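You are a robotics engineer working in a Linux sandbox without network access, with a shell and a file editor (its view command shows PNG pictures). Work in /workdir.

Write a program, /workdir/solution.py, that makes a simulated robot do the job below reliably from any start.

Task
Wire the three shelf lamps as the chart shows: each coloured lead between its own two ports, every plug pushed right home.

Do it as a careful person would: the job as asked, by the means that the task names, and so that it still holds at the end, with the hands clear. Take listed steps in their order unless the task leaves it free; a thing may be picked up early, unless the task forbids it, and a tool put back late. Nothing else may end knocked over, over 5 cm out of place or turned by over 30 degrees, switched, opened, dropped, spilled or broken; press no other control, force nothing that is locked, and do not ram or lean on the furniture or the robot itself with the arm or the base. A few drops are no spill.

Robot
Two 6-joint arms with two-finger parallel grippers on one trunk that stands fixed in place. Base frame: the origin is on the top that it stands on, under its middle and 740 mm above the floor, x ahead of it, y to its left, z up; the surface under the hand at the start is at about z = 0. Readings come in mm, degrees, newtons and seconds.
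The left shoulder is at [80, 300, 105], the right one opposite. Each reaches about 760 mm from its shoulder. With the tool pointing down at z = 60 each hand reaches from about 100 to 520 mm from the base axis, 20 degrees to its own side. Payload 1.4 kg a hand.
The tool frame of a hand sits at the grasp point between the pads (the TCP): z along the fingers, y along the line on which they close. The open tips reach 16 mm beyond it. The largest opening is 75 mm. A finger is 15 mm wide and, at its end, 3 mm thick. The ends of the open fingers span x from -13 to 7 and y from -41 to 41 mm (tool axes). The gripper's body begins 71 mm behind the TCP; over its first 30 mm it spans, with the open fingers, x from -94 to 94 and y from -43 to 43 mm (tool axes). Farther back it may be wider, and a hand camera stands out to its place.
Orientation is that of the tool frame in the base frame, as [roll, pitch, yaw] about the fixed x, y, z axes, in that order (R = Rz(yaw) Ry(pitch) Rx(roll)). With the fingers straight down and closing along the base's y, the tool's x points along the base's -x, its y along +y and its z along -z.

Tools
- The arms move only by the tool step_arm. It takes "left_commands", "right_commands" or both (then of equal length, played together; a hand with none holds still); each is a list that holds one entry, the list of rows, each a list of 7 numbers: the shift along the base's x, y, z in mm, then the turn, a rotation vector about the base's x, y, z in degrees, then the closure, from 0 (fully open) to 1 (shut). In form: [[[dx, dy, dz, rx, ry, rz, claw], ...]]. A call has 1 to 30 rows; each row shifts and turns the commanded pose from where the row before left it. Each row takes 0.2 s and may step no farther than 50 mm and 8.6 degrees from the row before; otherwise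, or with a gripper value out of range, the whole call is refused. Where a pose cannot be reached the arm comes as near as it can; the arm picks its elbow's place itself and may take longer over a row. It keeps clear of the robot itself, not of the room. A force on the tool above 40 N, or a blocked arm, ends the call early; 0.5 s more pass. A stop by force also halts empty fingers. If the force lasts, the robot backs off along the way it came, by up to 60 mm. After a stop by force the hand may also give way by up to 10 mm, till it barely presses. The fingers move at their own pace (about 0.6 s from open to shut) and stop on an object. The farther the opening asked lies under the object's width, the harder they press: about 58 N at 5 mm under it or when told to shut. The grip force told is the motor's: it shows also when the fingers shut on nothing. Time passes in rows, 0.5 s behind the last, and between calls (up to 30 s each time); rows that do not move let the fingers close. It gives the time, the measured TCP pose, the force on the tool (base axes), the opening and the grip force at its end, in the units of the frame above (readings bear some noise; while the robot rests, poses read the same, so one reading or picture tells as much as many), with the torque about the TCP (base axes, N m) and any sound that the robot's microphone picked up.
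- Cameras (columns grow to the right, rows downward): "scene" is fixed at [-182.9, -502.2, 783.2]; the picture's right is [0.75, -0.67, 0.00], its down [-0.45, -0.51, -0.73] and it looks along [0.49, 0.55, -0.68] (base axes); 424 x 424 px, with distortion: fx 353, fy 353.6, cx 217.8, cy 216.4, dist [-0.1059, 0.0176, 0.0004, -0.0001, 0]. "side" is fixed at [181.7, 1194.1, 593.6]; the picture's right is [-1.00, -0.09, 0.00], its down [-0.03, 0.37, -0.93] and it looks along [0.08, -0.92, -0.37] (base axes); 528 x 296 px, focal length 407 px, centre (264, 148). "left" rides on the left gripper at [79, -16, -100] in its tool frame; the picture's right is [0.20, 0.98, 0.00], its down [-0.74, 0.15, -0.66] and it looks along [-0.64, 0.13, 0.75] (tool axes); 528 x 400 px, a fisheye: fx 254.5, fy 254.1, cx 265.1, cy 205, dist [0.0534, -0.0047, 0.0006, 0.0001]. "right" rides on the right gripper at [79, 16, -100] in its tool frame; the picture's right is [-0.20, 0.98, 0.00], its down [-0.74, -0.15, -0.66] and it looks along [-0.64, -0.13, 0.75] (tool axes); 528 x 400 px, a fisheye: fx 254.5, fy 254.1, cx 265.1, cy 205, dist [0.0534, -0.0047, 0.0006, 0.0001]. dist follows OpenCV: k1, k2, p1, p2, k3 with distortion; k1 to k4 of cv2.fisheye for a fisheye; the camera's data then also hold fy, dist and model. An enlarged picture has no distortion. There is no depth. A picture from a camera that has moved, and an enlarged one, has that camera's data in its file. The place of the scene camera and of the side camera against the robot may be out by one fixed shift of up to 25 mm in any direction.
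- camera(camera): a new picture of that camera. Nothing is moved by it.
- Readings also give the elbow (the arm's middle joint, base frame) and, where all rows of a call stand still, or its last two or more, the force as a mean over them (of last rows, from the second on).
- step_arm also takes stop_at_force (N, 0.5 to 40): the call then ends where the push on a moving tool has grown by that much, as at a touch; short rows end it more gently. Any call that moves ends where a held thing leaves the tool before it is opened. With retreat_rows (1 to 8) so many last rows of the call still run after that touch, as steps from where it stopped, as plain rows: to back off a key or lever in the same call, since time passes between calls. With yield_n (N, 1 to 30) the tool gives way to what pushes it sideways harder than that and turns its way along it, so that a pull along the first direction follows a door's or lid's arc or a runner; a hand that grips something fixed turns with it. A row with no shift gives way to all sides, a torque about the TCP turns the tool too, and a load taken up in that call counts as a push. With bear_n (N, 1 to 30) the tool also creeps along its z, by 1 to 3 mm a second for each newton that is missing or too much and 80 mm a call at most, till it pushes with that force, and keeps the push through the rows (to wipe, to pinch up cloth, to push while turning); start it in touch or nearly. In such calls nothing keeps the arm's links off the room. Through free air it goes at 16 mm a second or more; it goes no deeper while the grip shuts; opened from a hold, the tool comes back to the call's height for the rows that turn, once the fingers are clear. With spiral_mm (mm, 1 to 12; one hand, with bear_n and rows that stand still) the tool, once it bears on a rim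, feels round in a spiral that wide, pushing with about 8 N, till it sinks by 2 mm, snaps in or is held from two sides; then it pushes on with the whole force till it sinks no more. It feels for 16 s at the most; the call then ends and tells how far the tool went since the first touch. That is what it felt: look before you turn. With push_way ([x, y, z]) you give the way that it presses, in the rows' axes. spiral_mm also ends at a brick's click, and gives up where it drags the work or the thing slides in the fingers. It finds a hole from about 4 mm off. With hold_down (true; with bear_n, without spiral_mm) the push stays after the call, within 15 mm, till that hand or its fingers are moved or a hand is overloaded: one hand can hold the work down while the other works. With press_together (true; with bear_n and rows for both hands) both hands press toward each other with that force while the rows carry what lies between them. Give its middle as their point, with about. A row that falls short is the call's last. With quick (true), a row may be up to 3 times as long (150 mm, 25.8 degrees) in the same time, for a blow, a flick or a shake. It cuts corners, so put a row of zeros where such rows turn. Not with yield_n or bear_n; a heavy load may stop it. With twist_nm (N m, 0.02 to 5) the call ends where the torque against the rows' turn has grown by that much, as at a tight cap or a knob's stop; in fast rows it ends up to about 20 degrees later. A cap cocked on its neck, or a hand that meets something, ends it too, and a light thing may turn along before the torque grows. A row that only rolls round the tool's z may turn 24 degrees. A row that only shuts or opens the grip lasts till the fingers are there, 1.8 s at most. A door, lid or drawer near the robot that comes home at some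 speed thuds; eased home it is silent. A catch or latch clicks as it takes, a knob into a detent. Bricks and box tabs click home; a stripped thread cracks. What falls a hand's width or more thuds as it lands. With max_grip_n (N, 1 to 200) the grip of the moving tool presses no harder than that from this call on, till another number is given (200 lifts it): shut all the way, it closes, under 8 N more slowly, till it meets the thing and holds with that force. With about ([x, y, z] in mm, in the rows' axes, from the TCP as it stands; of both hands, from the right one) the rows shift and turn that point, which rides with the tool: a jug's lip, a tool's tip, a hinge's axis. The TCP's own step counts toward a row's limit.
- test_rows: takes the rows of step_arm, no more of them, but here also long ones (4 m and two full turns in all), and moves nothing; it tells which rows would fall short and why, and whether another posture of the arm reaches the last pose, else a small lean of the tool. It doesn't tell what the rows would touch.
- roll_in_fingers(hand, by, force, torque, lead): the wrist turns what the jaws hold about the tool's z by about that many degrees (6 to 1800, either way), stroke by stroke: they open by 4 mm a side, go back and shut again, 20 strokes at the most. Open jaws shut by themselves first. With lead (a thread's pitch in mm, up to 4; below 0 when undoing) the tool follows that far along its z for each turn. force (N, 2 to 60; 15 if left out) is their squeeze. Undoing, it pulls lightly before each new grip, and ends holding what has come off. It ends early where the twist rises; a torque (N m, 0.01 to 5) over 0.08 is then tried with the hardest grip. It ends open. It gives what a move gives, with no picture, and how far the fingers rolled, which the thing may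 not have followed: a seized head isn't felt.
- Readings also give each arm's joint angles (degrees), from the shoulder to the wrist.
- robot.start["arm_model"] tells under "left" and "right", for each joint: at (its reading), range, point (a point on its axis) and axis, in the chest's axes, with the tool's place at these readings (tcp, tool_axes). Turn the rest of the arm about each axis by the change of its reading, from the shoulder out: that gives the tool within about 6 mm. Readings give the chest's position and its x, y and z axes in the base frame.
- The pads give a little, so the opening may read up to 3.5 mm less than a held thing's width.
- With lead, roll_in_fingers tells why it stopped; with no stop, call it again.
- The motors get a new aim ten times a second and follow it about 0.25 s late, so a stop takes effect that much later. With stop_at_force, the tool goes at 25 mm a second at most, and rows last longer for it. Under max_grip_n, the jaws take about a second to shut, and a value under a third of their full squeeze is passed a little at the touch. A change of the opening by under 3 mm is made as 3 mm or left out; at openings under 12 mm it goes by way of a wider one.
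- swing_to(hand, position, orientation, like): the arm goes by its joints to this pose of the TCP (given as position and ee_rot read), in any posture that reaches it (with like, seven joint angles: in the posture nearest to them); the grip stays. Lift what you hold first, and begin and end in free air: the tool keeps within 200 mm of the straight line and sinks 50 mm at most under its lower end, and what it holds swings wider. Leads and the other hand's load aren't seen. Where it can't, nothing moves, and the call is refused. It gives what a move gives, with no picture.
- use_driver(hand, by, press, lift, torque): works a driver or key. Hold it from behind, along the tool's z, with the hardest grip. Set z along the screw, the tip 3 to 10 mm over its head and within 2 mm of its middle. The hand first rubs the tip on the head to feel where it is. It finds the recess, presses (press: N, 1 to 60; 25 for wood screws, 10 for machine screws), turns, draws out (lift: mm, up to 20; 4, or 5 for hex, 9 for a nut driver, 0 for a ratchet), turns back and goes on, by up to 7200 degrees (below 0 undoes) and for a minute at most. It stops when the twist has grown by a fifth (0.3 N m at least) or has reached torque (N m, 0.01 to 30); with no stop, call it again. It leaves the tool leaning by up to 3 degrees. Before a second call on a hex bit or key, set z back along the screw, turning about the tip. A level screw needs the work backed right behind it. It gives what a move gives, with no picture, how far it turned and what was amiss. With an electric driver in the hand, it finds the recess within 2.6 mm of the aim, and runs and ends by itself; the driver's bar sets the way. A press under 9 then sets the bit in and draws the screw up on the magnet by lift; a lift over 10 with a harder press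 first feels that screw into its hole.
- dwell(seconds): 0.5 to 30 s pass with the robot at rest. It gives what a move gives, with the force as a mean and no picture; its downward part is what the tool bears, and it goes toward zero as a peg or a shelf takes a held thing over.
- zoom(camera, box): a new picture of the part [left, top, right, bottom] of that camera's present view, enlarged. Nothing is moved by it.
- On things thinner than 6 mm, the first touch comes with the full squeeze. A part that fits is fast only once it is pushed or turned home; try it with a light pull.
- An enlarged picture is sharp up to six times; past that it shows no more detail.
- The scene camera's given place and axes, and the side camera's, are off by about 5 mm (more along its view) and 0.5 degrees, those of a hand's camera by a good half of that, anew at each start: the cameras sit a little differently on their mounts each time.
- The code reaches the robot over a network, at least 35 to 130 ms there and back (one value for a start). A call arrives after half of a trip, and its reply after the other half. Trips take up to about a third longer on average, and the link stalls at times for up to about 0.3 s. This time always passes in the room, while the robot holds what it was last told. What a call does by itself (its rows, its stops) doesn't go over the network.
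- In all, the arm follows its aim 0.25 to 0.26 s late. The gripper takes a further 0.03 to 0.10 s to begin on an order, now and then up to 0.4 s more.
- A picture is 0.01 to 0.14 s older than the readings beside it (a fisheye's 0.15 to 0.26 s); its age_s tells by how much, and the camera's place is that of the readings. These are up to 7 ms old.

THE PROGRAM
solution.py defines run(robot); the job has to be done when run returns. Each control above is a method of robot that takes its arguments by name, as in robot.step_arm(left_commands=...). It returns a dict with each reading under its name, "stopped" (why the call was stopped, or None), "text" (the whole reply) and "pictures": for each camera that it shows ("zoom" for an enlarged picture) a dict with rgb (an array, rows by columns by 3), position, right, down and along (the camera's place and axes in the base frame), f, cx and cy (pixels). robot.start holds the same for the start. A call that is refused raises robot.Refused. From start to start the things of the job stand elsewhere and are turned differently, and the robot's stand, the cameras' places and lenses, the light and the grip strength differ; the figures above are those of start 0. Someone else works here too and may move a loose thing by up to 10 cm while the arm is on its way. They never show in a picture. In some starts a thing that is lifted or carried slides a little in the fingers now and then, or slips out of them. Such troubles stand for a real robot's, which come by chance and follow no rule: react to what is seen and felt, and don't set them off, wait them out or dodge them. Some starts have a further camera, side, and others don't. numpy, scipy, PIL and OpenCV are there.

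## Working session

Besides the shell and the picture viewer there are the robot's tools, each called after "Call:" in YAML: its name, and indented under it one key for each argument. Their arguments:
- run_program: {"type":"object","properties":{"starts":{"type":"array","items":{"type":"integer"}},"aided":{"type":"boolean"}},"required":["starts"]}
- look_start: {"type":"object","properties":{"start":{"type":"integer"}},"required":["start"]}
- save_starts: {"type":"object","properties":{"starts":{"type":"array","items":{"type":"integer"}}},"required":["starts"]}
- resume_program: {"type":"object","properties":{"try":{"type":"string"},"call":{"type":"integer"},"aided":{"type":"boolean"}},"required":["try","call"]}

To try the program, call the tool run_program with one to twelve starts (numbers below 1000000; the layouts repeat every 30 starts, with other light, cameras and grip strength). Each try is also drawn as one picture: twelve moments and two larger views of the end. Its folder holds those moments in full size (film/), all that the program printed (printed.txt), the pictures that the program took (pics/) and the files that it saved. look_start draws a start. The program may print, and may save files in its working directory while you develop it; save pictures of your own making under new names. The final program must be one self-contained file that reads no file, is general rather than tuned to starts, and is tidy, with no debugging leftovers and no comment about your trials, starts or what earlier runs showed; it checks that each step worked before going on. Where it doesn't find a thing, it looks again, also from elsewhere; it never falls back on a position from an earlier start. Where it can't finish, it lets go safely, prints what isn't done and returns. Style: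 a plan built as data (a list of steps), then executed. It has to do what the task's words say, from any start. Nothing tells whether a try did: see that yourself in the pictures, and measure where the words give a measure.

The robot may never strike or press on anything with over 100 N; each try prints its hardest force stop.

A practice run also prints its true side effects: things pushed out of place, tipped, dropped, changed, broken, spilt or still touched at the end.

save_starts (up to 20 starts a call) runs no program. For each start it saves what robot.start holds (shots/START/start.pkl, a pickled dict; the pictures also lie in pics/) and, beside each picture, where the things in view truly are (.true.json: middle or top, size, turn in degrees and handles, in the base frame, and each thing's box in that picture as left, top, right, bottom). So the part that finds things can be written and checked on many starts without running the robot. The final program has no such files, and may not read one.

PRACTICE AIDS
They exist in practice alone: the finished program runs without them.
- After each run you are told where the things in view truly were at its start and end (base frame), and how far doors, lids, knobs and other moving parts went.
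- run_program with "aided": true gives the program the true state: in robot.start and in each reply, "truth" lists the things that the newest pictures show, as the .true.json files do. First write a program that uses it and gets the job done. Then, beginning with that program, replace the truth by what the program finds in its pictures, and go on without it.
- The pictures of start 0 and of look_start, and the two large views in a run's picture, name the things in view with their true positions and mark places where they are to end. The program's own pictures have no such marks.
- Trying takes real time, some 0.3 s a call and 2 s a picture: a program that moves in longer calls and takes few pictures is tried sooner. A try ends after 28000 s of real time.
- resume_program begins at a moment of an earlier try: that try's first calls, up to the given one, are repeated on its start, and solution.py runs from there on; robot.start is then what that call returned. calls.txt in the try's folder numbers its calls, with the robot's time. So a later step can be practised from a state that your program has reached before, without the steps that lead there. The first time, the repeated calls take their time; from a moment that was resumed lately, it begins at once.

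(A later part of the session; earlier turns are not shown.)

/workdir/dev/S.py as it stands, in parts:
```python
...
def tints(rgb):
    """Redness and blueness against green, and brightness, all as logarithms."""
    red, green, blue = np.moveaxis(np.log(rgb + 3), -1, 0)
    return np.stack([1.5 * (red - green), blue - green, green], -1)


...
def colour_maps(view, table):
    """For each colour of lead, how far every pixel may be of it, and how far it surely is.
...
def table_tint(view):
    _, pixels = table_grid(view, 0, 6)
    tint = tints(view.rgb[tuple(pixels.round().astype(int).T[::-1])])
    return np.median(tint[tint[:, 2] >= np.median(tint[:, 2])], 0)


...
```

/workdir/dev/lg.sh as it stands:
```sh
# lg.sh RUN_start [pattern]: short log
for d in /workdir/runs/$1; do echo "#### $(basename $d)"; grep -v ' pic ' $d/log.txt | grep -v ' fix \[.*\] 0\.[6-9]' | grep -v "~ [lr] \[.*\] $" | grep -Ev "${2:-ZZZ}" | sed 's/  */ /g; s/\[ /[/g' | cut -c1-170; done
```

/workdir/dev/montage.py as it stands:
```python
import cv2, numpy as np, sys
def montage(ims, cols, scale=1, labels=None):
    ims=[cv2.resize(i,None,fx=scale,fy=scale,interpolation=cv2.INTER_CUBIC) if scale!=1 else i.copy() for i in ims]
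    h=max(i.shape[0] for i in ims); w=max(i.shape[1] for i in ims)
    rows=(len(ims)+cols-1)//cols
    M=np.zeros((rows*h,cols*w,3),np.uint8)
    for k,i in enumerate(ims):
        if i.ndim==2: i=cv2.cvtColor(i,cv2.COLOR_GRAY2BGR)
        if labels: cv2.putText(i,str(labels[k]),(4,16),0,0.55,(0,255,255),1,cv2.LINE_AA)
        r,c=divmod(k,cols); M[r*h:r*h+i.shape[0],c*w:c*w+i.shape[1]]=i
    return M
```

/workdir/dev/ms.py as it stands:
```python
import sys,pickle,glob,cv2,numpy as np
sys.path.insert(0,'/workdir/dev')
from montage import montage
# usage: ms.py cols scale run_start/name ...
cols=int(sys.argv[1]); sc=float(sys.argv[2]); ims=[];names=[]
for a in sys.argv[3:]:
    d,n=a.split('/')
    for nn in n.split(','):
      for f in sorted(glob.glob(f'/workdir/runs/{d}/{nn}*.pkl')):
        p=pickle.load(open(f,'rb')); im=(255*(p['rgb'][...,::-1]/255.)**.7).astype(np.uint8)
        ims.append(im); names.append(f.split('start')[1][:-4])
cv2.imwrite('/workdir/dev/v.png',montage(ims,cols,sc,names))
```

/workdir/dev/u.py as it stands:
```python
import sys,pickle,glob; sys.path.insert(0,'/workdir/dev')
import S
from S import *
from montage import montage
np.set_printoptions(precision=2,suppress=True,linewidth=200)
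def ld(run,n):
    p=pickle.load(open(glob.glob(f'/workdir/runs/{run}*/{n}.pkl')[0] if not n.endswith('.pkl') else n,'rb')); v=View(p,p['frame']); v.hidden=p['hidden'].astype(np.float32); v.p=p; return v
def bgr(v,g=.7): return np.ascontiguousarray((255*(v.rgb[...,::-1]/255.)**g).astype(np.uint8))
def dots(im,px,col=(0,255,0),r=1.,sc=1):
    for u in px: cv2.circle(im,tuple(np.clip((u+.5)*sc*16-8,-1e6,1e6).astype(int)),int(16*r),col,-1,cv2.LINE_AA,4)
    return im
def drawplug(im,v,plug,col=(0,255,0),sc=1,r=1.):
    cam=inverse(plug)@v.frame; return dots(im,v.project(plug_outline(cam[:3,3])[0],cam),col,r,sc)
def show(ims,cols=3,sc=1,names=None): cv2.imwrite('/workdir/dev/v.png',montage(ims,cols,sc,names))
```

View /workdir/dev/v.png

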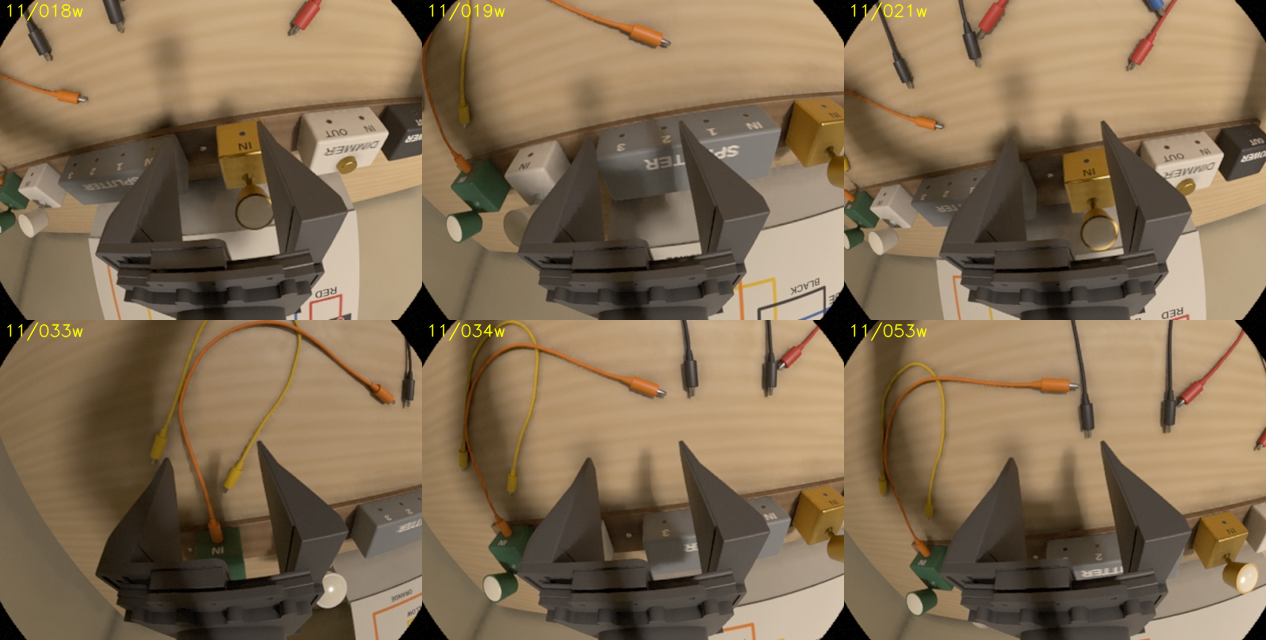

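```bash
cd /workdir/dev; cat >> u.py <<'E'
COL=dict(red=(0,0,255),orange=(0,128,255),yellow=(0,255,255),blue=(255,0,0),black=(255,255,255))
def mapim(v,m,k=0):
    o=np.zeros(v.rgb.shape,np.float32)
    for c,col in COL.items(): o+=m[c][...,k,None]*np.array(col)*(.5 if c=='black' else 1)
    o=np.clip(o,0,255).astype(np.uint8); o[v.hidden>0]=(0,80,0); return o
E
cat > t15.py <<'E'
from u import *
ims=[]
for n,(x,y) in [('019w',(280,48)),('034w',(280,85)),('053w',(265,82))]:
    v=ld('021_start11',n); t=table_tint(v); m=colour_maps(v,t); im=bgr(v)
    for i in (im,mapim(v,m)): ims.append(cv2.resize(i[y-40:y+40,x-60:x+60],None,fx=5,fy=5,interpolation=cv2.INTER_NEAREST))
    tint=tints(cv2.GaussianBlur(v.rgb,(0,0),.8))-t
    print(n,t); print(np.hypot(tint[...,0],tint[...,1])[y-12:y+12,x]); print(np.degrees(np.arctan2(tint[...,1],tint[...,0]))[y-12:y+12,x].round())
show(ims,2,.8)
E
python3 t15.py
```

```text
019w [ 0.39 -0.39  4.81]
[1.21 1.16 0.97 0.76 0.61 0.54 0.54 0.63 0.78 0.98 1.18 1.35 1.44 1.46 1.39 1.21 0.9  0.57 0.33 0.17 0.06 0.03 0.05 0.04]
[-50. -48. -41. -31. -20. -14. -14. -21. -31. -41. -48. -53. -56. -56. -54. -50. -42. -32. -25. -20. -13.  83. 111. 111.]
034w [ 0.38 -0.39  4.86]
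[0.15 0.35 0.65 0.94 1.09 1.03 0.86 0.7  0.61 0.6  0.68 0.84 1.04 1.22 1.34 1.4  1.36 1.18 0.87 0.53 0.29 0.14 0.06 0.04]
[-11. -27. -37. -44. -47. -43. -35. -26. -18. -17. -23. -33. -42. -49. -53. -54. -53. -49. -40. -30. -22. -17.  -2.  79.]
053w [ 0.38 -0.39  4.85]
[0.05 0.14 0.36 0.69 1.02 1.18 1.12 0.97 0.83 0.75 0.76 0.85 1.01 1.2  1.36 1.46 1.45 1.31 1.02 0.66 0.34 0.13 0.03 0.05]
[ 26. -14. -28. -39. -47. -50. -47. -40. -33. -28. -28. -34. -41. -48. -53. -55. -55. -52. -46. -37. -27. -20.  24. 106.]
```

View /workdir/dev/v.png

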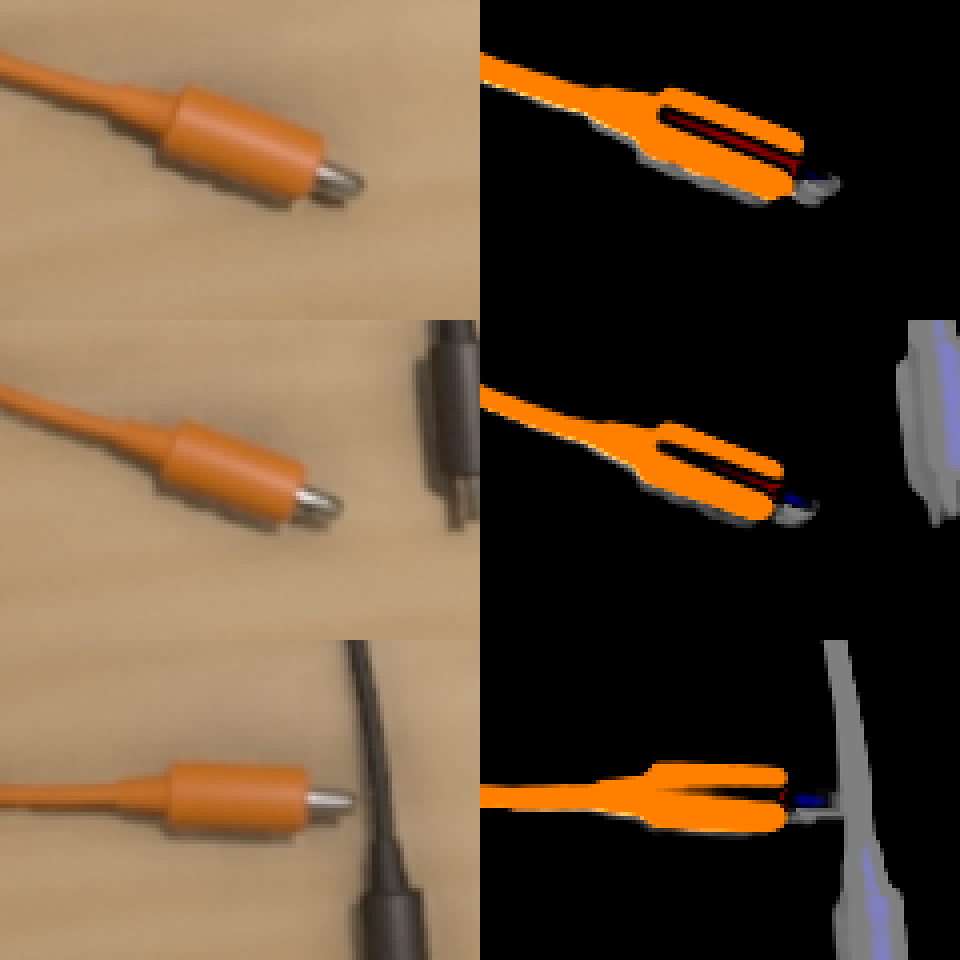

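```bash
cd /workdir; sh dev/lg.sh '021_start0' 'seen| line | fix |touch|pressed|heard: snap| hover |  down|board|errors|mount' | awk 'NR>6' | head -120
```

```text
 46 c25 == put a red plug into power out
 52 c29 top [-78. 209.9] 19 0.98 0 0
 52 c29 pinch Pinch(along=16, gap=28.0, tips=2.5) 0.0
 52 c29 grasp ('left', (35, False, True))
 71 c39 shut 11.2 plug [2. 0.6 -0.5 -0. 0.4 0. ] 0.98
 72 c41 hold [-0. 0.5 0.6 -0. -0.1 1.1] 1.0
 80 c46 hold [0.3 0.1 0.1 -0. -1.5 -0.1] 1.0
 97 c53 == put a red plug into dimmer in
 100 c56 top [-47.1 115.4] -34 1.0 0 0
 100 c56 pinch Pinch(along=16, gap=28.0, tips=2.5) 0.0
 100 c56 grasp ('left', (35, False, True))
 119 c66 shut 11.6 plug [-1.7 -0.7 0.3 -0. 1.2 0.1] 0.98
 120 c68 hold [0.4 0.1 0. -0. -1.2 0.3] 0.95
 128 c73 hold [1.5 0.1 -0.5 0. -0.3 0.2] 1.0
 145 c80 == put a orange plug into green lamp
 151 c84 top [-41.7 -87.4] -3 0.99 0 0
 151 c84 pinch Pinch(along=16, gap=28.0, tips=2.5) 0.0
 151 c84 grasp ('right', (35, False, True))
 170 c94 shut 11.6 plug [3. -2.8 -0.2 -0. -1.7 -1. ] 0.84
 171 c96 hold [-0.3 -0.4 0.4 -0. -0.3 -0.1] 1.0
 182 c102 hold [0. -0.1 -0.2 -0. 1.1 -0.4] 1.0
 197 c108 == put a orange plug into splitter 3
 273 c149 drag [-75.7 -21.3] 59 [-40. 0. 0.]
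 301 c160 shut 4.9
 383 c203 drag [-93. -22.2] 70 [-40. 0. 0.]
 402 c211 shut 11.7
 485 c254 drag [-120.6 -26.8] 79 [-34.6 -20. 0. ]
 512 c264 shut 6.1
 580 c301 drag [-141.7 -45.9] 88 [-0. -40. 0.]
 601 c309 shut 5.1
 670 c346 drag [-140.2 -86.6] 80 [-0. -40. 0.]
 700 c357 shut 4.9
 705 c360 !! the orange plug could not be taken
 708 c362 plan brass lamp splitter 2 splitter 1 white lamp splitter 3 splitter in dimmer out
 708 c362 == put a black plug into brass lamp
 712 c365 top [-177.4 -163. ] -44 0.89 394 491
 712 c365 pinch Pinch(along=16, gap=28.0, tips=2.5) 0.5
 712 c365 grasp ('left', (35, False, True))
 736 c376 shut 11.4 plug [-6.9 -1.6 2.1 -0. 0.8 1.2] 0.91
 736 c376 draw out 17.0
 739 c379 hold [-0.2 -0.2 -0.3 0. 1.1 0.3] 0.88
 751 c385 hold [0.3 -0.1 0. -0. 0.1 0. ] 0.96
 751 c385 !! the black plug has slid too far in the fingers
 758 c389 plan splitter 3 splitter in dimmer out brass lamp splitter 2 splitter 1 white lamp
 758 c389 == put a orange plug into splitter 3
 818 c422 drag [-133.6 -102. ] 70 [-69.3 -40. 0. ]
 839 c430 shut 11.7
 897 c463 drag [-198.6 -174.5] 69 [-60. 0. 0.]
 917 c471 shut 2.0
 977 c504 drag [-221. -177.2] 76 [40. -69.3 0. ]
 996 c512 shut 2.0
 1031 c532 top [-168.9 -193.9] -114 0.64 328 101
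 1031 c532 pinch Pinch(along=19, gap=28.0, tips=2.5) 1.5
 1031 c532 grasp ('left', (35, False, True))
 1066 c546 shut 11.6 plug [-4.8 0.8 1.6 -0. -0.7 -0.5] 0.73
 1066 c546 draw out 19.0
 1069 c549 hold [0.5 0.3 0.3 -0. -1.3 0.2] 0.95
 1079 c554 hold [-0.4 0. -0. 0. -0.6 -0.4] 0.95
 1111 c568 hold [-1.2 0. 0.4 0. 1.1 0.6] 0.9
 1140 c581 hold [-0.5 -0.3 0.2 0. -0.2 -0.4] 0.94
 1168 c594 hold [-0.3 0. 0.1 -0. 0.3 0.2] 0.95
 1194 c606 hold [0.1 -0.1 -0. 0. -0.2 -0.4] 0.89
 1220 c618 hold [0.1 0.1 -0. -0. -0. 0.3] 0.95
 1241 c626 !! the orange plug did not go into splitter 3
 1248 c630 plan splitter 1 white lamp splitter in dimmer out brass lamp splitter 2 splitter 3
 1248 c630 == put a yellow plug into splitter 1
 1254 c634 top [-65.8 -319.8] -16 0.99 300 325
 1254 c634 pinch Pinch(along=16, gap=20, tips=5.3) 15.7
 1254 c634 grasp ('right', (35, False, True))
 1273 c644 shut 11.2 plug [1.8 -1.2 -0.2 -0. -0.2 0.1] 0.89
 1275 c646 hold [1.8 0.1 -0.3 -0. -1.4 1.2] 0.83
 1285 c652 hold [1.2 -0.4 -0.5 0. -0.5 -0.6] 0.96
 1303 c659 ~ r [-24.6 -40.3 50.2] F [-0.6, -0.4, -2.7] ['stopped in row 8 (right hand): the arm was blocked; the commanded pose is now the measured one']
 1312 c664 hold [-0.6 -0.3 -0.9 -0. 4.2 -0.8] 0.92
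 1331 c671 ~ r [-25. -42. 48.3] F [0.4, -0.2, -2.0] ['stopped in row 6 (right hand): the arm was blocked; the commanded pose is now the measured one']
 1338 c675 == put a yellow plug into white lamp
 1344 c680 top [-95.7 -356.5] -71 0.92 161 429
 1344 c680 pinch Pinch(along=10, gap=28.0, tips=2.5) 2.5
 1344 c680 grasp ('right', (20, False, False))
 1362 c689 shut 11.2 plug [2.6 -0.9 -0.9 -0. -1.4 0.5] 0.85
 1363 c691 hold [0.3 -0.4 -0.9 0. 1.6 0.1] 0.89
 1363 c691 lay [-100. -255.] 0
 1375 c698 top [-91.6 -280.5] -10 0.97 80 435
 1375 c698 pinch Pinch(along=16, gap=20, tips=2.5) 2.0
 1375 c698 grasp ('right', (35, False, True))
 1391 c707 shut 11.6 plug [1.4 0.6 -1.3 0. 3.2 -0.2] 0.89
 1392 c709 hold [-0.2 -0.6 0.3 -0. 0.1 -0.8] 0.91
 1401 c715 hold [-0.2 0.2 -0.1 0. 0.5 0.6] 0.92
 1418 c722 == put a blue plug into splitter in
 1425 c728 top [-115. 326.] -19 0.91 316 589
 1425 c728 pinch Pinch(along=7, gap=20, tips=5.3) 44.1
 1425 c728 grasp None
 1428 c730 drag [-184.6 352.5] 158 [-69.3 40. 0. ]
 1446 c738 shut 2.0
 1460 c748 top [-165.9 375.1] -16 1.0 0 48
 1460 c748 pinch Pinch(along=16, gap=28.0, tips=2.5) 0.0
 1460 c748 grasp ('left', (35, False, True))
 1480 c758 shut 11.2 plug [-1.5 0.4 0.2 -0. 0.9 0.2] 1.0
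 1481 c760 hold [-0.3 -0.6 0.9 0. -0.8 -1.3] 0.89
 1481 c760 cable on top
 1483 c761 draw out 25
 1486 c764 hold [-0.5 0.4 -0.6 0. 2. 1.2] 1.0
 1486 c764 cable on top
 1488 c765 !! another cable lies over the blue plug
 1490 c767 plan brass lamp splitter 2 splitter 3 splitter in dimmer out
 1490 c767 == put a black plug into brass lamp
 1490 c767 !! the left arm has no clear way
 1494 c769 plan brass lamp splitter 2 splitter 3 splitter in dimmer out
 1494 c769 == put a black plug into brass lamp
 1494 c769 !! the left arm has no clear way
 1494 c769 plan splitter 3 splitter in dimmer out brass lamp splitter 2
 1494 c769 == put a orange plug into splitter 3
 1494 c769 !! the left arm has no clear way
 1494 c769 plan splitter in dimmer out brass lamp splitter 2 splitter 3
 1494 c769 == put a blue plug into splitter in
 1501 c774 top [-166.1 395.4] -6 0.97 0 0
 1501 c774 pinch Pinch(along=16, gap=28.0, tips=2.5) 0.0
 1501 c774 grasp ('left', (35, False, True))
 1520 c784 shut 11.6 plug [0.5 -1. -0. -0. 0.6 0.3] 0.98
 1522 c786 hold [1.1 0.4 -0.3 0. 0.5 0.4] 0.95
```

```bash
cd /workdir; grep -h -B3 'out of reach$' runs/021_start{0,1,25}/log.txt | grep '~' | sed 's/  */ /g' | cut -c1-420 | awk 'NR<=7 || NR>=25' | head -14; echo; sh dev/lg.sh '021_start7' 'seen| line | fix |touch|pressed|heard: snap| hover |  down|board|errors|mount' | awk 'NR>6' | grep -v 'no clear way\|plan\| == check' | head -120
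```

```text
 2622 c1367 ~ l [-207.5 437.7 29.7] F [4.5, 3.0, -0.1] ["left hand out of reach, approached as far as the arm can: row 4 (row 4: the arm would meet the robot's body; short by 3.0 mm and 0.0 degrees)"]
 2694 c1410 ~ l [-227.6 469. 19.8] F [4.4, 5.1, 0.1] ["left hand out of reach, approached as far as the arm can: row 3 (row 3: the arm would meet the robot's body; short by 5.0 mm and 0.0 degrees)"]
 2810 c1482 ~ l [-227.7 472.1 25.1] F [3.4, 3.2, -0.6] ["left hand out of reach, approached as far as the arm can: row 3 (row 3: the arm would meet the robot's body; short by 4.0 mm and 0.0 degrees)"]
 2934 c1556 ~ l [-213.4 447.4 25.4] F [4.6, 3.3, 1.3] ["left hand out of reach, approached as far as the arm can: row 3 (row 3: the arm would meet the robot's body; short by 7.0 mm and 0.0 degrees)"]
 2968 c1577 ~ l [-214.2 450.2 23.8] F [5.0, 3.3, 0.0] ["left hand out of reach, approached as far as the arm can: row 3 (row 3: the arm would meet the robot's body; short by 5.0 mm and 0.0 degrees)"]
 3004 c1599 ~ l [-216.9 451.4 26. ] F [3.1, 2.7, -0.5] ["left hand out of reach, approached as far as the arm can: row 3 (row 3: the arm would meet the robot's body; short by 6.0 mm and 0.0 degrees)"]
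 3043 c1623 ~ l [-220.6 456.6 25.7] F [4.2, 3.6, -0.8] ["left hand out of reach, approached as far as the arm can: row 3 (row 3: the arm would meet the robot's body; short by 6.0 mm and 0.0 degrees)"]

 45 c25 == put a orange plug into green lamp
 48 c28 top [-56.8 -101.8] 0 0.98 0 0
 48 c28 pinch Pinch(along=16, gap=28.0, tips=2.5) 0.0
 48 c28 grasp ('right', (35, False, True))
 60 c36 shut 11.4 plug [-0.9 -0.4 0.4 0. 1.5 -0.5] 0.82
 62 c38 hold [1.1 -0.3 -0. 0. -0.2 -0.4] 0.91
 69 c43 hold [0.8 -0.1 -0.4 0. 0.1 -0.4] 0.95
 86 c50 == put a orange plug into splitter 3
 152 c87 drag [-92.5 -48. ] 56 [-40. 0. 0.]
 171 c95 shut 4.9
 242 c134 drag [-112.5 -53.3] 73 [-52. -30. 0.]
 272 c145 shut 4.9
 339 c182 drag [-154.4 -84.7] 78 [34.6 -20. 0. ]
 369 c193 shut 5.3
 439 c231 drag [-127.1 -105.1] 68 [-40. 0. 0.]
 462 c240 shut 5.3
 527 c276 drag [-145.7 -103.5] 69 [34.6 -20. 0. ]
 551 c285 shut 5.3
 556 c288 !! the orange plug could not be taken
 559 c290 == put a yellow plug into splitter 1
 562 c293 top [-94.4 -175. ] -13 0.87 410 22
 562 c293 pinch Pinch(along=16, gap=20, tips=2.5) 4.5
 562 c293 grasp ('right', (35, False, True))
 581 c303 shut 11.8 plug [-6.1 -1.8 0.5 0. 1.2 -4.2] 0.45
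 583 c305 hold [-1.9 -0.4 -1.5 0. 0.8 1. ] 0.88
 595 c312 hold [-0.1 -0.1 0. -0. 0.1 -0.6] 0.85
 628 c327 hold [-0.1 -1.5 -0.8 -0. 2.1 -3.7] 0.79
 654 c339 hold [-0.1 1.4 0.8 -0. -1.2 3. ] 0.96
 681 c352 hold [-0.7 0.1 0.1 -0. 0.3 0.2] 0.93
 705 c362 == put a yellow plug into white lamp
 708 c365 top [-120.3 -259.5] -52 0.97 0 42
 708 c365 pinch Pinch(along=16, gap=28.0, tips=2.5) 0.0
 708 c365 grasp ('right', (35, False, True))
 730 c376 shut 11.4 plug [-0.3 0. -0. -0. 0.6 0.2] 1.0
 732 c378 hold [1.1 -0.4 0.3 0. -1.2 -0.3] 1.0
 742 c384 hold [-0.6 0.3 0.6 -0. -0.6 0.6] 0.83
 761 c392 == put a orange plug into splitter 3
 817 c425 drag [-122.8 -82. ] 79 [30. -52. 0.]
 846 c436 shut 1.9
 916 c474 drag [-106.9 -105.5] 73 [30. -52. 0.]
 939 c483 shut 0.0
 939 c483 !! the fingers missed the orange cable
 942 c485 == put a blue plug into splitter in
 948 c489 top [-95.2 248. ] -31 0.98 0 0
 948 c489 pinch Pinch(along=16, gap=28.0, tips=2.5) 0.0
 948 c489 grasp ('left', (35, False, True))
 967 c499 shut 11.4 plug [1.2 -0.1 -0.7 -0. 0.5 -0. ] 0.91
 969 c501 hold [-0.7 0.5 0.5 -0. -0.5 0.6] 0.95
 969 c501 cable on top
 970 c502 draw out 25
 973 c505 hold [0.5 0.1 -0.3 0. 0.1 0.1] 1.0
 973 c505 cable on top
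 975 c506 !! another cable lies over the blue plug
 978 c508 == put a red plug into power out
 980 c511 top [-38. 168.1] -16 0.99 0 299
 980 c511 pinch Pinch(along=16, gap=28.0, tips=2.5) 0.0
 980 c511 grasp ('left', (35, False, True))
 996 c520 shut 11.4 plug [-0.9 -0.4 0.1 -0. 0.5 0.1] 0.95
 996 c520 draw out 12.0
 999 c523 hold [0.6 0.4 0.2 -0. -0.7 0.6] 1.0
 1010 c529 hold [0.7 0. -0.1 0. -1. -0.3] 1.0
 1026 c536 == put a red plug into dimmer in
 1029 c539 top [-65.8 78.8] -47 0.99 0 0
 1029 c539 pinch Pinch(along=16, gap=28.0, tips=2.5) 0.0
 1029 c539 grasp ('left', (35, False, True))
 1049 c549 shut 11.4 plug [-2.1 -0.5 0.6 -0. 1.5 0.5] 1.0
 1050 c551 hold [0.8 0.3 0.3 -0. -0.8 0.7] 0.83
 1058 c556 hold [1.1 -0. -0.3 0. -0.7 -0.2] 1.0
 1077 c564 == put a black plug into brass lamp
 1082 c568 top [-103.5 -172. ] -48 0.89 156 171
 1082 c568 pinch Pinch(along=16, gap=20, tips=2.5) 1.5
 1082 c568 grasp ('right', (35, False, True))
 1095 c576 shut 11.4 plug [-0.6 0.5 0.9 -0. 0.3 0.2] 0.83
 1096 c578 hold [1.4 -0.3 -0.4 -0. -0.4 0.1] 1.0
 1109 c585 hold [-1.4 0. 0.2 -0. 1.6 -0.1] 0.95
 1140 c599 hold [1.1 0. -0.1 -0. -1. 0.3] 0.79
 1163 c608 ~ r [-25.3 98.9 46.9] F [-4.8, -7.2, -1.8] ['stopped in row 7 (right hand): the arm was blocked; the commanded pose is now the measured one']
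 1171 c613 hold [0. -0.1 -0.5 0. 1. 0.2] 0.87
 1192 c621 ~ r [-26. 100.7 49.3] F [-4.5, -6.9, -2.8] ['stopped in row 6 (right hand): the arm was blocked; the commanded pose is now the measured one']
 1204 c628 hold [1.7 -0.2 -0.4 -0. -1.1 -0.4] 0.96
 1234 c642 hold [0.7 0. -0.1 0. -0.1 0.2] 0.96
 1259 c652 ~ r [-25.8 102.8 49. ] F [-6.4, -10.1, -3.2] ['stopped in row 7 (right hand): the arm was blocked; the commanded pose is now the measured one']
 1267 c657 hold [0.6 -0.2 -0.4 0. -0.2 -0.2] 0.92
 1294 c668 !! the black plug did not go into brass lamp
 1300 c672 == put a orange plug into splitter 3
 1309 c679 top [-227.6 -68.2] 117 0.98 287 25
 1309 c679 pinch Pinch(along=16, gap=28.0, tips=5.3) 5.8
 1309 c679 grasp ('right', (0, True, False))
 1312 c681 drag [-208.3 -99.8] 118 [-30. -52. 0.]
 1331 c689 shut 4.6
 1342 c697 top [-245.9 -100. ] 114 0.98 26 0
 1342 c697 pinch Pinch(along=16, gap=28.0, tips=2.5) 0.0
 1342 c697 grasp ('right', (0, True, False))
 1362 c707 shut 11.4 plug [-0.1 -0.1 -0.1 -0. 0.5 -0. ] 0.88
 1363 c709 hold [1.3 0.3 1.2 0. -0. -0.4] 0.97
 1363 c709 lay [-100. -120.] 90
 1367 c710 !! the right arm can't go that way
 1368 c711 == put a black plug into splitter 2
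 1370 c712 == put a blue plug into splitter in
 1371 c713 == put a orange plug into splitter 3
 1372 c714 == put a black plug into splitter 2
 1374 c715 == put a blue plug into splitter in
 1376 c716 == put a orange plug into splitter 3
 1377 c717 == put a black plug into splitter 2
 1378 c718 == put a blue plug into splitter in
 1380 c719 == put a orange plug into splitter 3
 1381 c720 == put a black plug into splitter 2
 1383 c721 == put a blue plug into splitter in
 1383 c721 == put a orange plug into splitter 3
 1383 c721 == put a black plug into splitter 2
 1383 c721 == put a blue plug into splitter in
 1383 c721 == put a orange plug into splitter 3
 1383 c721 == put a black plug into splitter 2
 1383 c721 == put a blue plug into splitter in
 1383 c721 == put a black plug into splitter 2
 1383 c721 == put a blue plug into splitter in
 1383 c721 == put a black plug into splitter 2
 1383 c721 == put a blue plug into dimmer out
 1383 c721 == put a black plug into brass lamp
 1383 c721 == put a blue plug into dimmer out
```

```bash
cd /workdir; awk '$1>=1077 && $1<=1300' runs/021_start7/log.txt | grep -v seen | sed 's/  */ /g; s/\[ /[/g' | cut -c1-150 | grep -v ' line ' | head -90; awk '$1>=595 && $1<=705' runs/021_start7/log.txt | grep -E 'touch|pressed|pic.*h$' | sed 's/  */ /g; s/\[ /[/g' | cut -c1-150
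```

```text
 1077 c564 == put a black plug into brass lamp
 1082 c567 fix [-0.1 0.6 -0.2 0. -0. 0.1] 0.73 2
 1082 c567 pic 169w
 1082 c568 pic 170t
 1082 c568 top [-103.5 -172. ] -48 0.89 156 171
 1082 c568 pinch Pinch(along=16, gap=20, tips=2.5) 1.5
 1082 c568 grasp ('right', (35, False, True))
 1087 c570 fix [-2.5 -0.2 -2.2 0.1 0.1 0.3] 0.66 2
 1087 c570 pic 171w
 1087 c571 pic 172v
 1087 c571 hover [1.8 -0.8 0. -0. 0. 0.4] 0.84
 1094 c574 down [0. -0.1 0.4]
 1094 c575 pic 173g
 1095 c576 shut 11.4 plug [-0.6 0.5 0.9 -0. 0.3 0.2] 0.83
 1096 c578 pic 174h
 1096 c578 hold [1.4 -0.3 -0.4 -0. -0.4 0.1] 1.0
 1109 c584 fix [-1.2 -1.3 -0.5 -0.3 0.3 -0.1] 0.7 2
 1109 c584 pic 175w
 1109 c585 pic 176h
 1109 c585 hold [-1.4 0. 0.2 -0. 1.6 -0.1] 0.95
 1123 c590 ~ r [-34.3 100.7 49.7] F [-7.8, -11.4, -3.6] 
 1129 c592 ~ r [-26. 101.3 51.3] F [-15.5, -12.2, -3.8] 
 1129 c592 touch [-4.3 1.1 5.7]
 1130 c593 ~ r [-21.3 98.1 51.9] F [-24.7, 0.0, 1.2] 
 1132 c594 pressed [-7.2 102. 39.7] False
 1140 c598 fix [-0.7 -1.3 1.3 -0.4 -0.1 0.1] 0.72 2
 1140 c598 pic 177w
 1140 c599 pic 178h
 1140 c599 hold [1.1 0. -0.1 -0. -1. 0.3] 0.79
 1143 c600 ~ r [-36.4 103.4 63.5] F [-6.9, -12.4, -3.4] 
 1146 c601 ~ r [-36. 99.9 49. ] F [-7.6, -11.5, -2.6] 
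 1151 c603 ~ r [-34.7 101. 48.1] F [-8.4, -13.0, -3.0] 
 1154 c604 ~ r [-35.5 100.3 46.1] F [-6.7, -12.7, -3.0] 
 1157 c605 ~ r [-25.2 99.4 47.2] F [-12.5, -5.9, -2.8] 
 1157 c605 touch [-2.6 -1. 1.1]
 1159 c606 ~ r [-20. 96.6 47.7] F [-26.7, -4.4, -0.5] 
 1160 c607 pressed [-5.4 100.7 35.7] False
 1163 c608 ~ r [-25.3 98.9 46.9] F [-4.8, -7.2, -1.8] ['stopped in row 7 (right hand): the arm was blocked; the commanded pose is now the measured one
 1163 c608 pressed [-2.7 98.6 34.7] False
 1171 c612 fix [-0.7 -0.4 0.3 -0.1 0.1 0. ] 0.68 2
 1171 c612 pic 179w
 1171 c613 pic 180h
 1171 c613 hold [0. -0.1 -0.5 0. 1. 0.2] 0.87
 1176 c615 ~ r [-35.2 101.1 56.8] F [-6.8, -12.0, -2.6] 
 1179 c616 ~ r [-35.8 101. 51.8] F [-6.0, -13.1, -3.3] 
 1187 c619 ~ r [-35.7 101.5 48.7] F [-7.6, -12.9, -3.0] 
 1190 c620 touch [-2.5 -0.6 3. ]
 1192 c621 ~ r [-26. 100.7 49.3] F [-4.5, -6.9, -2.8] ['stopped in row 6 (right hand): the arm was blocked; the commanded pose is now the measured one
 1192 c621 pressed [-3.2 100.3 37.1] False
 1194 c622 ~ r [-18.3 97.3 49.3] F [-34.9, -11.3, -1.6] 
 1196 c623 pressed [-4.8 100.5 37. ] False
 1204 c627 fix [0.4 -1.1 -0.9 -0.3 0.2 0. ] 0.71 2
 1204 c627 pic 181w
 1204 c628 pic 182h
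 1204 c628 hold [1.7 -0.2 -0.4 -0. -1.1 -0.4] 0.96
 1210 c630 ~ r [-36.9 100.8 51.2] F [-7.7, -12.9, -3.4] 
 1213 c631 ~ r [-37.1 101.1 48.9] F [-7.9, -11.7, -2.9] 
 1215 c632 ~ r [-37.8 100.7 44.3] F [-7.1, -12.2, -2.8] 
 1218 c633 touch [-1.6 -0.3 0.7]
 1220 c634 ~ r [-20.5 97.4 48. ] F [-26.1, -3.5, -0.6] 
 1222 c635 pressed [-3.7 100.8 35. ] False
 1224 c636 ~ r [-19.1 97.4 48.1] F [-32.6, -7.6, -3.0] 
 1226 c637 pressed [-3.8 100.9 35.2] False
 1234 c641 fix [-0.4 -0.9 0.7 -0.3 -0.1 -0. ] 0.69 2
 1234 c641 pic 183w
 1234 c642 pic 184h
 1234 c642 hold [0.7 0. -0.1 0. -0.1 0.2] 0.96
 1240 c644 ~ r [-38.3 103.1 53.6] F [-7.0, -13.1, -4.0] 
 1242 c645 ~ r [-37.1 103.6 50.6] F [-8.4, -11.7, -4.4] 
 1245 c646 ~ r [-37. 103.3 49.4] F [-7.2, -12.1, -2.9] 
 1247 c647 ~ r [-38.5 103.4 48.7] F [-7.5, -12.9, -3.8] 
 1250 c648 ~ r [-38.4 103.8 47.8] F [-8.7, -12.7, -3.3] 
 1253 c649 ~ r [-24.8 102.1 47.9] F [-13.7, -7.8, -2.9] 
 1253 c649 touch [0.3 1.2 0.9]
 1255 c650 ~ r [-19.6 99.9 48.5] F [-27.2, -6.3, -3.0] 
 1256 c651 pressed [-3.1 102.4 35.5] False
 1259 c652 ~ r [-25.8 102.8 49. ] F [-6.4, -10.1, -3.2] ['stopped in row 7 (right hand): the arm was blocked; the commanded pose is now the measured o
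 1259 c652 pressed [-0.8 102.2 36. ] False
 1267 c656 fix [0.1 -1. -0.8 -0.2 0.2 0.1] 0.68 2
 1267 c656 pic 185w
 1267 c657 pic 186h
 1267 c657 hold [0.6 -0.2 -0.4 0. -0.2 -0.2] 0.92
 1273 c659 ~ r [-36.6 101.2 60.7] F [-6.9, -12.4, -3.1] 
 1275 c660 ~ r [-39.4 98. 53.1] F [-6.9, -12.8, -3.7] 
 1278 c661 ~ r [-38.5 100.3 51.1] F [-7.9, -12.0, -3.0] 
 1281 c662 ~ r [-37. 100.3 51. ] F [-7.3, -12.9, -3.6] 
 1283 c663 ~ r [-39.9 98.5 44.4] F [-7.6, -11.8, -3.6] 
 1286 c664 touch [-0.1 -2.3 1.7]
 1288 c665 ~ r [-20.7 96.1 49.9] F [-26.8, -6.6, -1.8] 
 1290 c666 pressed [-2.8 98.9 36.1] False
 595 c312 pic 101h
 612 c318 touch [-0.5 -2.5 -0.7]
 616 c320 pressed [1.7 -39.5 32.7] False
 620 c322 pressed [1.7 -39.4 32.6] False
 628 c327 pic 103h
 642 c332 touch [-0.1 1.5 4.2]
 646 c334 pressed [-8. -32.6 37.1] False
 654 c339 pic 105h
 668 c344 touch [-3.5 -1.6 2.4]
 672 c346 pressed [-5.5 -39.9 36.4] False
 676 c348 pressed [-6.2 -39.3 36.4] False
 681 c352 pic 107h
 698 c358 touch [-1.8 -2.5 -0.6]
 702 c360 pressed [1.4 -39.3 32.9] True
```

```bash
cd /workdir/dev; python3 ms.py 3 .8 021_start7/169w,175w,183w,098g,100w,101h; ls ../runs/021_start7 | sed -n 92,104p
```

```text
092w.pkl
093w.pkl
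094w.pkl
095t.pkl
096w.pkl
097v.pkl
098g.pkl
099h.pkl
100w.pkl
101h.pkl
102w.pkl
103h.pkl
104w.pkl
```

View /workdir/dev/v.png

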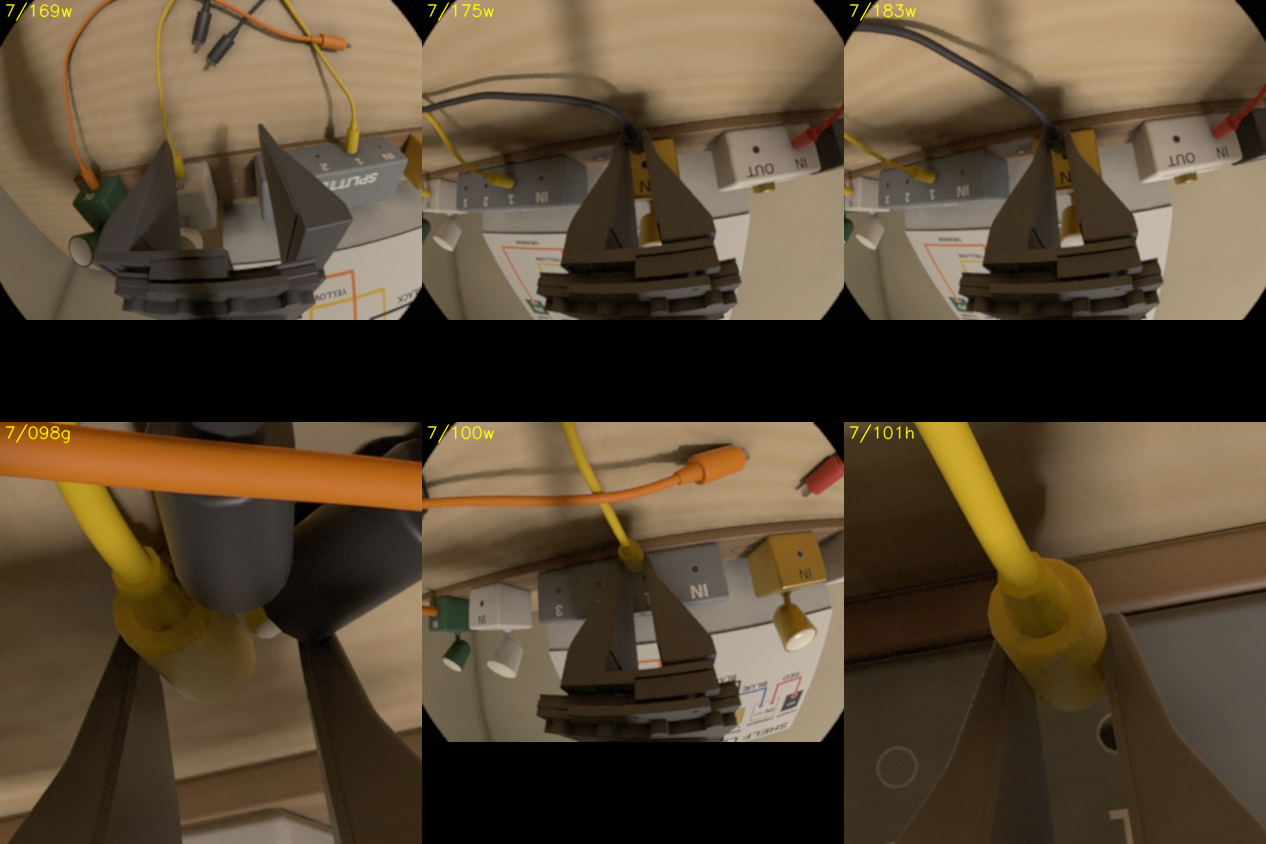

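```bash
cd /workdir; for s in 1 21 25; do sh dev/lg.sh "021_start$s" 'seen| line | fix |heard: snap| hover |  down|board|errors|mount|pinch|hold|touch|shut 11\.[2-6] plug \[-?[0-3]|pressed.*True|cable on top|draw out' | awk 'NR>4' | awk '$1<1000' | grep -v 'no clear way\| == check' | cut -c1-110 | head -62; done
```

```text
 46 c25 chart [('red red blu bla blu yel bla ora yel ora', 68)]
 46 c25 plan power out dimmer in green lamp splitter 3 brass lamp splitter 2 splitter in dimmer out splitter 1
 46 c25 == put a red plug into power out
 53 c29 top [-85.9 205. ] 15 0.98 0 0
 53 c29 grasp ('left', (35, False, True))
 68 c38 shut 11.2 plug [1.5 1. 0.1 -0. 0.6 0.2] 0.98
 95 c52 == put a red plug into dimmer in
 98 c55 top [-60. 108.1] -39 1.0 0 0
 98 c55 grasp ('left', (35, False, True))
 117 c65 shut 11.2 plug [0.5 -0.9 0.3 0. 0.5 -0.4] 1.0
 142 c78 == put a orange plug into green lamp
 150 c84 top [-82.9 26.9] -14 0.98 0 0
 150 c84 grasp ('right', (35, False, True))
 169 c94 shut 11.2 plug [1.5 -0.9 0.2 0. -0.1 0.1] 0.93
 200 c109 == put a orange plug into splitter 3
 252 c139 drag [-163.2 -117.7] 45 [40. -69.3 0. ]
 271 c147 shut 3.6
 333 c180 drag [-95.9 -149.6] 52 [-80. 0. 0.]
 353 c188 shut 11.4
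 417 c223 drag [-160.9 -164.2] 64 [-0. -60. 0.]
 437 c231 shut 4.2
 450 c239 top [-142.4 -176.7] 62 0.89 0 0
 450 c239 grasp ('right', (35, False, True))
 498 c263 == put a black plug into brass lamp
 501 c266 top [-129.8 -69.4] 82 0.89 0 0
 501 c266 grasp ('right', (35, False, True))
 520 c275 shut 11.5 plug [0.9 1.2 -0.5 -0. -0.5 0.2] 0.98
 553 c291 == put a black plug into splitter 2
 559 c296 top [-21.7 -149.8] -13 0.9 33 944
 559 c296 grasp ('right', (41, False, True))
 579 c306 shut 11.2 plug [0.4 -0.9 -2.8 0. 10.4 -5.9] 0.88
 610 c322 pressed [-7. -80.5 30.5] False
 614 c324 pressed [-6.8 -80.5 30.3] False
 619 c328 !! the black plug has slid too far in the fingers
 626 c332 plan splitter 2 splitter in dimmer out splitter 1 white lamp
 626 c332 == put a black plug into splitter 2
 633 c337 top [-86.6 -87.7] -37 0.88 0 50
 633 c337 grasp ('right', (35, False, True))
 653 c347 shut 11.5 plug [4.1 -1. -1.4 0. 0.7 0.9] 0.8
 680 c361 == put a blue plug into splitter in
 686 c365 top [-149. 240.] 30 0.82 260 289
 686 c365 grasp ('left', (35, False, True))
 715 c383 !! another cable lies over the blue plug
 718 c385 plan splitter 1 white lamp splitter in dimmer out
 718 c385 == put a yellow plug into splitter 1
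 726 c389 top [-43.6 -278.8] 9 1.0 0 0
 726 c389 grasp ('right', (35, False, True))
 746 c399 shut 11.2 plug [3.4 1.9 0.9 0. -4.7 1.1] 0.68
 781 c416 == put a yellow plug into white lamp
 784 c419 top [-44. -358.4] -64 0.75 205 1002
 784 c419 grasp None
 788 c421 drag [-101.8 -257. ] 130 [0. 80. 0.]
 810 c430 shut 1.9
 822 c438 top [-47.2 -280.1] -59 0.99 0 148
 822 c438 grasp ('right', (35, False, True))
 836 c446 shut 11.5 plug [1.7 -1.1 -0.2 -0. -0.2 0.3] 0.98
 863 c461 == put a blue plug into splitter in
 868 c465 top [-197. 319.7] 32 0.99 206 361
 868 c465 grasp ('left', (35, False, True))
 884 c474 shut 11.2 plug [1.3 2.3 0.2 -0. 0. -0.5] 0.93
 894 c482 !! another cable lies over the blue plug
 896 c484 plan splitter in dimmer out
 45 c25 chart [('red red blu bla blu yel bla ora yel ora', 83)]
 45 c25 plan power out dimmer in brass lamp splitter 2 splitter 1 white lamp green lamp splitter 3 splitter in
 45 c25 == put a red plug into power out
 50 c29 top [-98.8 200.8] 23 0.98 0 0
 50 c29 grasp ('left', (35, False, True))
 69 c39 shut 11.2 plug [0.9 1.4 -0.5 -0. 0.1 -0.1] 0.96
 98 c54 == put a red plug into dimmer in
 100 c57 top [-48.7 117.4] -10 1.0 0 0
 100 c57 grasp ('left', (35, False, True))
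 116 c66 shut 11.5 plug [0.6 -0.3 0.1 0. 2.9 -0.2] 0.8
 145 c81 == put a black plug into brass lamp
 148 c84 top [-100.4 -109.8] -11 0.94 0 0
 148 c84 grasp ('left', (35, False, True))
 170 c95 shut 11.2 plug [1.7 0.2 -0.2 0. -1.3 -0.5] 0.91
 193 c108 == put a black plug into splitter 2
 199 c112 top [-127.5 -189.5] -72 0.88 0 0
 199 c112 grasp ('left', (35, False, True))
 251 c138 == put a yellow plug into splitter 1
 258 c142 top [-113.3 -247.9] 3 0.97 0 0
 258 c142 grasp ('right', (35, False, True))
 275 c152 shut 11.5 plug [3.1 -0.6 -1.3 -0. 0. -0.1] 0.95
 312 c169 pressed [-4.3 -38.6 36.7] False
 314 c170 ~ r [-27.2 -39.2 50.9] F [-1.4, -2.0, -1.1] ['stopped in row 8 (right hand): the arm was blocked; th
 314 c170 pressed [-2.9 -39.4 37.5] False
 343 c183 pressed [-4. -39.5 35.6] False
 348 c185 pressed [-3.9 -39.6 35.6] False
 376 c198 pressed [-4.1 -38.9 37.1] False
 379 c199 ~ r [-27.8 -39. 51.4] F [-1.9, -3.4, -1.4] ['stopped in row 8 (right hand): the arm was blocked; the
 379 c199 pressed [-2.8 -39.4 37.4] False
 408 c213 == put a yellow plug into white lamp
 411 c216 top [-114.6 -339.9] -71 1.0 0 0
 411 c216 grasp ('right', (35, False, True))
 425 c224 shut 11.5 plug [2.5 -0.8 -0.5 -0. -0.9 0.6] 0.84
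 450 c237 == put a orange plug into green lamp
 461 c245 top [-77.5 45.3] -66 0.98 0 52
 461 c245 grasp ('left', (20, False, False))
 481 c255 shut 11.4 plug [2. -1.6 -1. 0. 1.4 -0.2] 0.84
 482 c257 lay [-100. -130.] 0
 494 c264 top [-121.2 -129. ] -68 0.97 0 0
 494 c264 grasp ('right', (0, False, False))
 511 c273 shut 11.7 plug [2.5 -0.7 -2.8 -0. 3.9 0.2] 0.98
 512 c275 lay [-100. -280.] 0
 531 c287 top [-167. 112.7] 98 0.92 13 63
 531 c287 grasp ('left', (20, True, False))
 557 c300 lay [-100. -130.] 30
 629 c337 drag [-185.9 -236.3] 63 [-60. 0. 0.]
 648 c345 shut 1.6
 706 c378 drag [-207.9 -215. ] -145 [-20. 34.6 0. ]
 725 c386 shut 1.9
 729 c389 !! the orange plug could not be taken
 732 c391 plan splitter in dimmer out green lamp splitter 3
 732 c391 == put a blue plug into splitter in
 737 c395 top [-79.2 161.8] 0 0.98 0 0
 737 c395 grasp ('left', (35, False, True))
 756 c405 shut 11.5 plug [3.5 0.7 0.1 -0. -0.2 0.4] 0.8
 764 c412 !! another cable lies over the blue plug
 767 c414 plan splitter in dimmer out green lamp splitter 3
 767 c414 == put a blue plug into splitter in
 770 c417 top [-99. 246.4] -1 0.99 197 439
 770 c417 grasp ('left', (35, False, True))
 786 c426 shut 11.2 plug [2.1 -0.4 -0.1 -0. -0.1 -0.4] 0.98
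 794 c433 !! another cable lies over the blue plug
 46 c25 chart [('red red blu bla blu yel bla ora yel ora', 80), ('bla red blu red blu yel bla ora yel ora', 1)
 46 c25 plan power out dimmer in brass lamp splitter 2 splitter 1 white lamp green lamp splitter 3 splitter in
 46 c25 == put a red plug into power out
 53 c29 top [-91.9 74.5] -4 0.99 0 0
 53 c29 grasp ('left', (35, False, True))
 72 c39 shut 11.5 plug [1.6 0.5 -0.7 -0. -0.3 -0.3] 0.98
 100 c53 == put a red plug into dimmer in
 103 c56 top [-118.5 -10.2] -74 1.0 0 0
 103 c56 grasp ('left', (35, False, True))
 152 c80 == put a black plug into brass lamp
 158 c84 top [-46.9 -145.6] 0 0.91 0 0
 158 c84 grasp ('right', (35, False, True))
 173 c93 shut 11.2 plug [3.8 -0.2 -0.6 0. -2.7 0.4] 0.73
 187 c101 !! the black plug has slid too far in the fingers
 194 c105 plan splitter 1 white lamp green lamp splitter 3 splitter in dimmer out brass lamp splitter 2
 194 c105 == put a yellow plug into splitter 1
 198 c108 top [-113.4 -258.1] 16 0.97 0 0
 198 c108 grasp ('right', (35, False, True))
 217 c118 shut 11.2 plug [1.4 -1.1 -0.8 0. 0.2 -0.5] 0.98
 245 c133 == put a yellow plug into white lamp
 249 c136 top [-93.4 -346.8] -69 0.98 0 0
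 249 c136 grasp ('right', (35, False, True))
 266 c145 shut 11.5 plug [2.7 -0.3 -0.9 0. -1.1 0.8] 0.89
 294 c159 == put a orange plug into green lamp
 365 c200 drag [-128.8 36.9] 116 [-52. -30. 0.]
 385 c208 shut 11.5
 450 c244 drag [-154.4 29.5] 102 [-40. -69.3 0. ]
 478 c254 shut 11.5
 558 c295 drag [-183.2 -5.1] 84 [20. 34.6 0. ]
 578 c303 shut 1.9
 652 c342 drag [-162. 19.1] 90 [-69.3 -40. 0. ]
 676 c351 shut 4.0
 750 c390 drag [-207.2 51.7] 90 [0. 80. 0.]
 771 c398 shut 1.9
 776 c401 !! the orange plug could not be taken
 779 c403 plan green lamp splitter 3 brass lamp splitter 2 splitter in dimmer out
 779 c403 == put a orange plug into green lamp
 849 c441 drag [-196.8 80.6] 95 [-52. 30. 0.]
 870 c449 shut 2.2
 880 c455 top [-71.1 55.1] -73 0.97 0 0
 880 c455 grasp ('left', (20, False, False))
 896 c465 lay [-100. -130.] 0
 913 c473 top [-123.1 -118.9] -69 0.99 157 101
 913 c473 grasp ('right', (20, False, False))
 935 c485 lay [-100. -310.] 0
 947 c492 top [-106.2 -326. ] -26 0.97 0 0
 947 c492 grasp ('right', (35, False, True))
 986 c514 == put a orange plug into splitter 3
 997 c522 top [-156. 43.6] 101 0.98 0 0
 997 c522 grasp ('left', (20, True, False))
```

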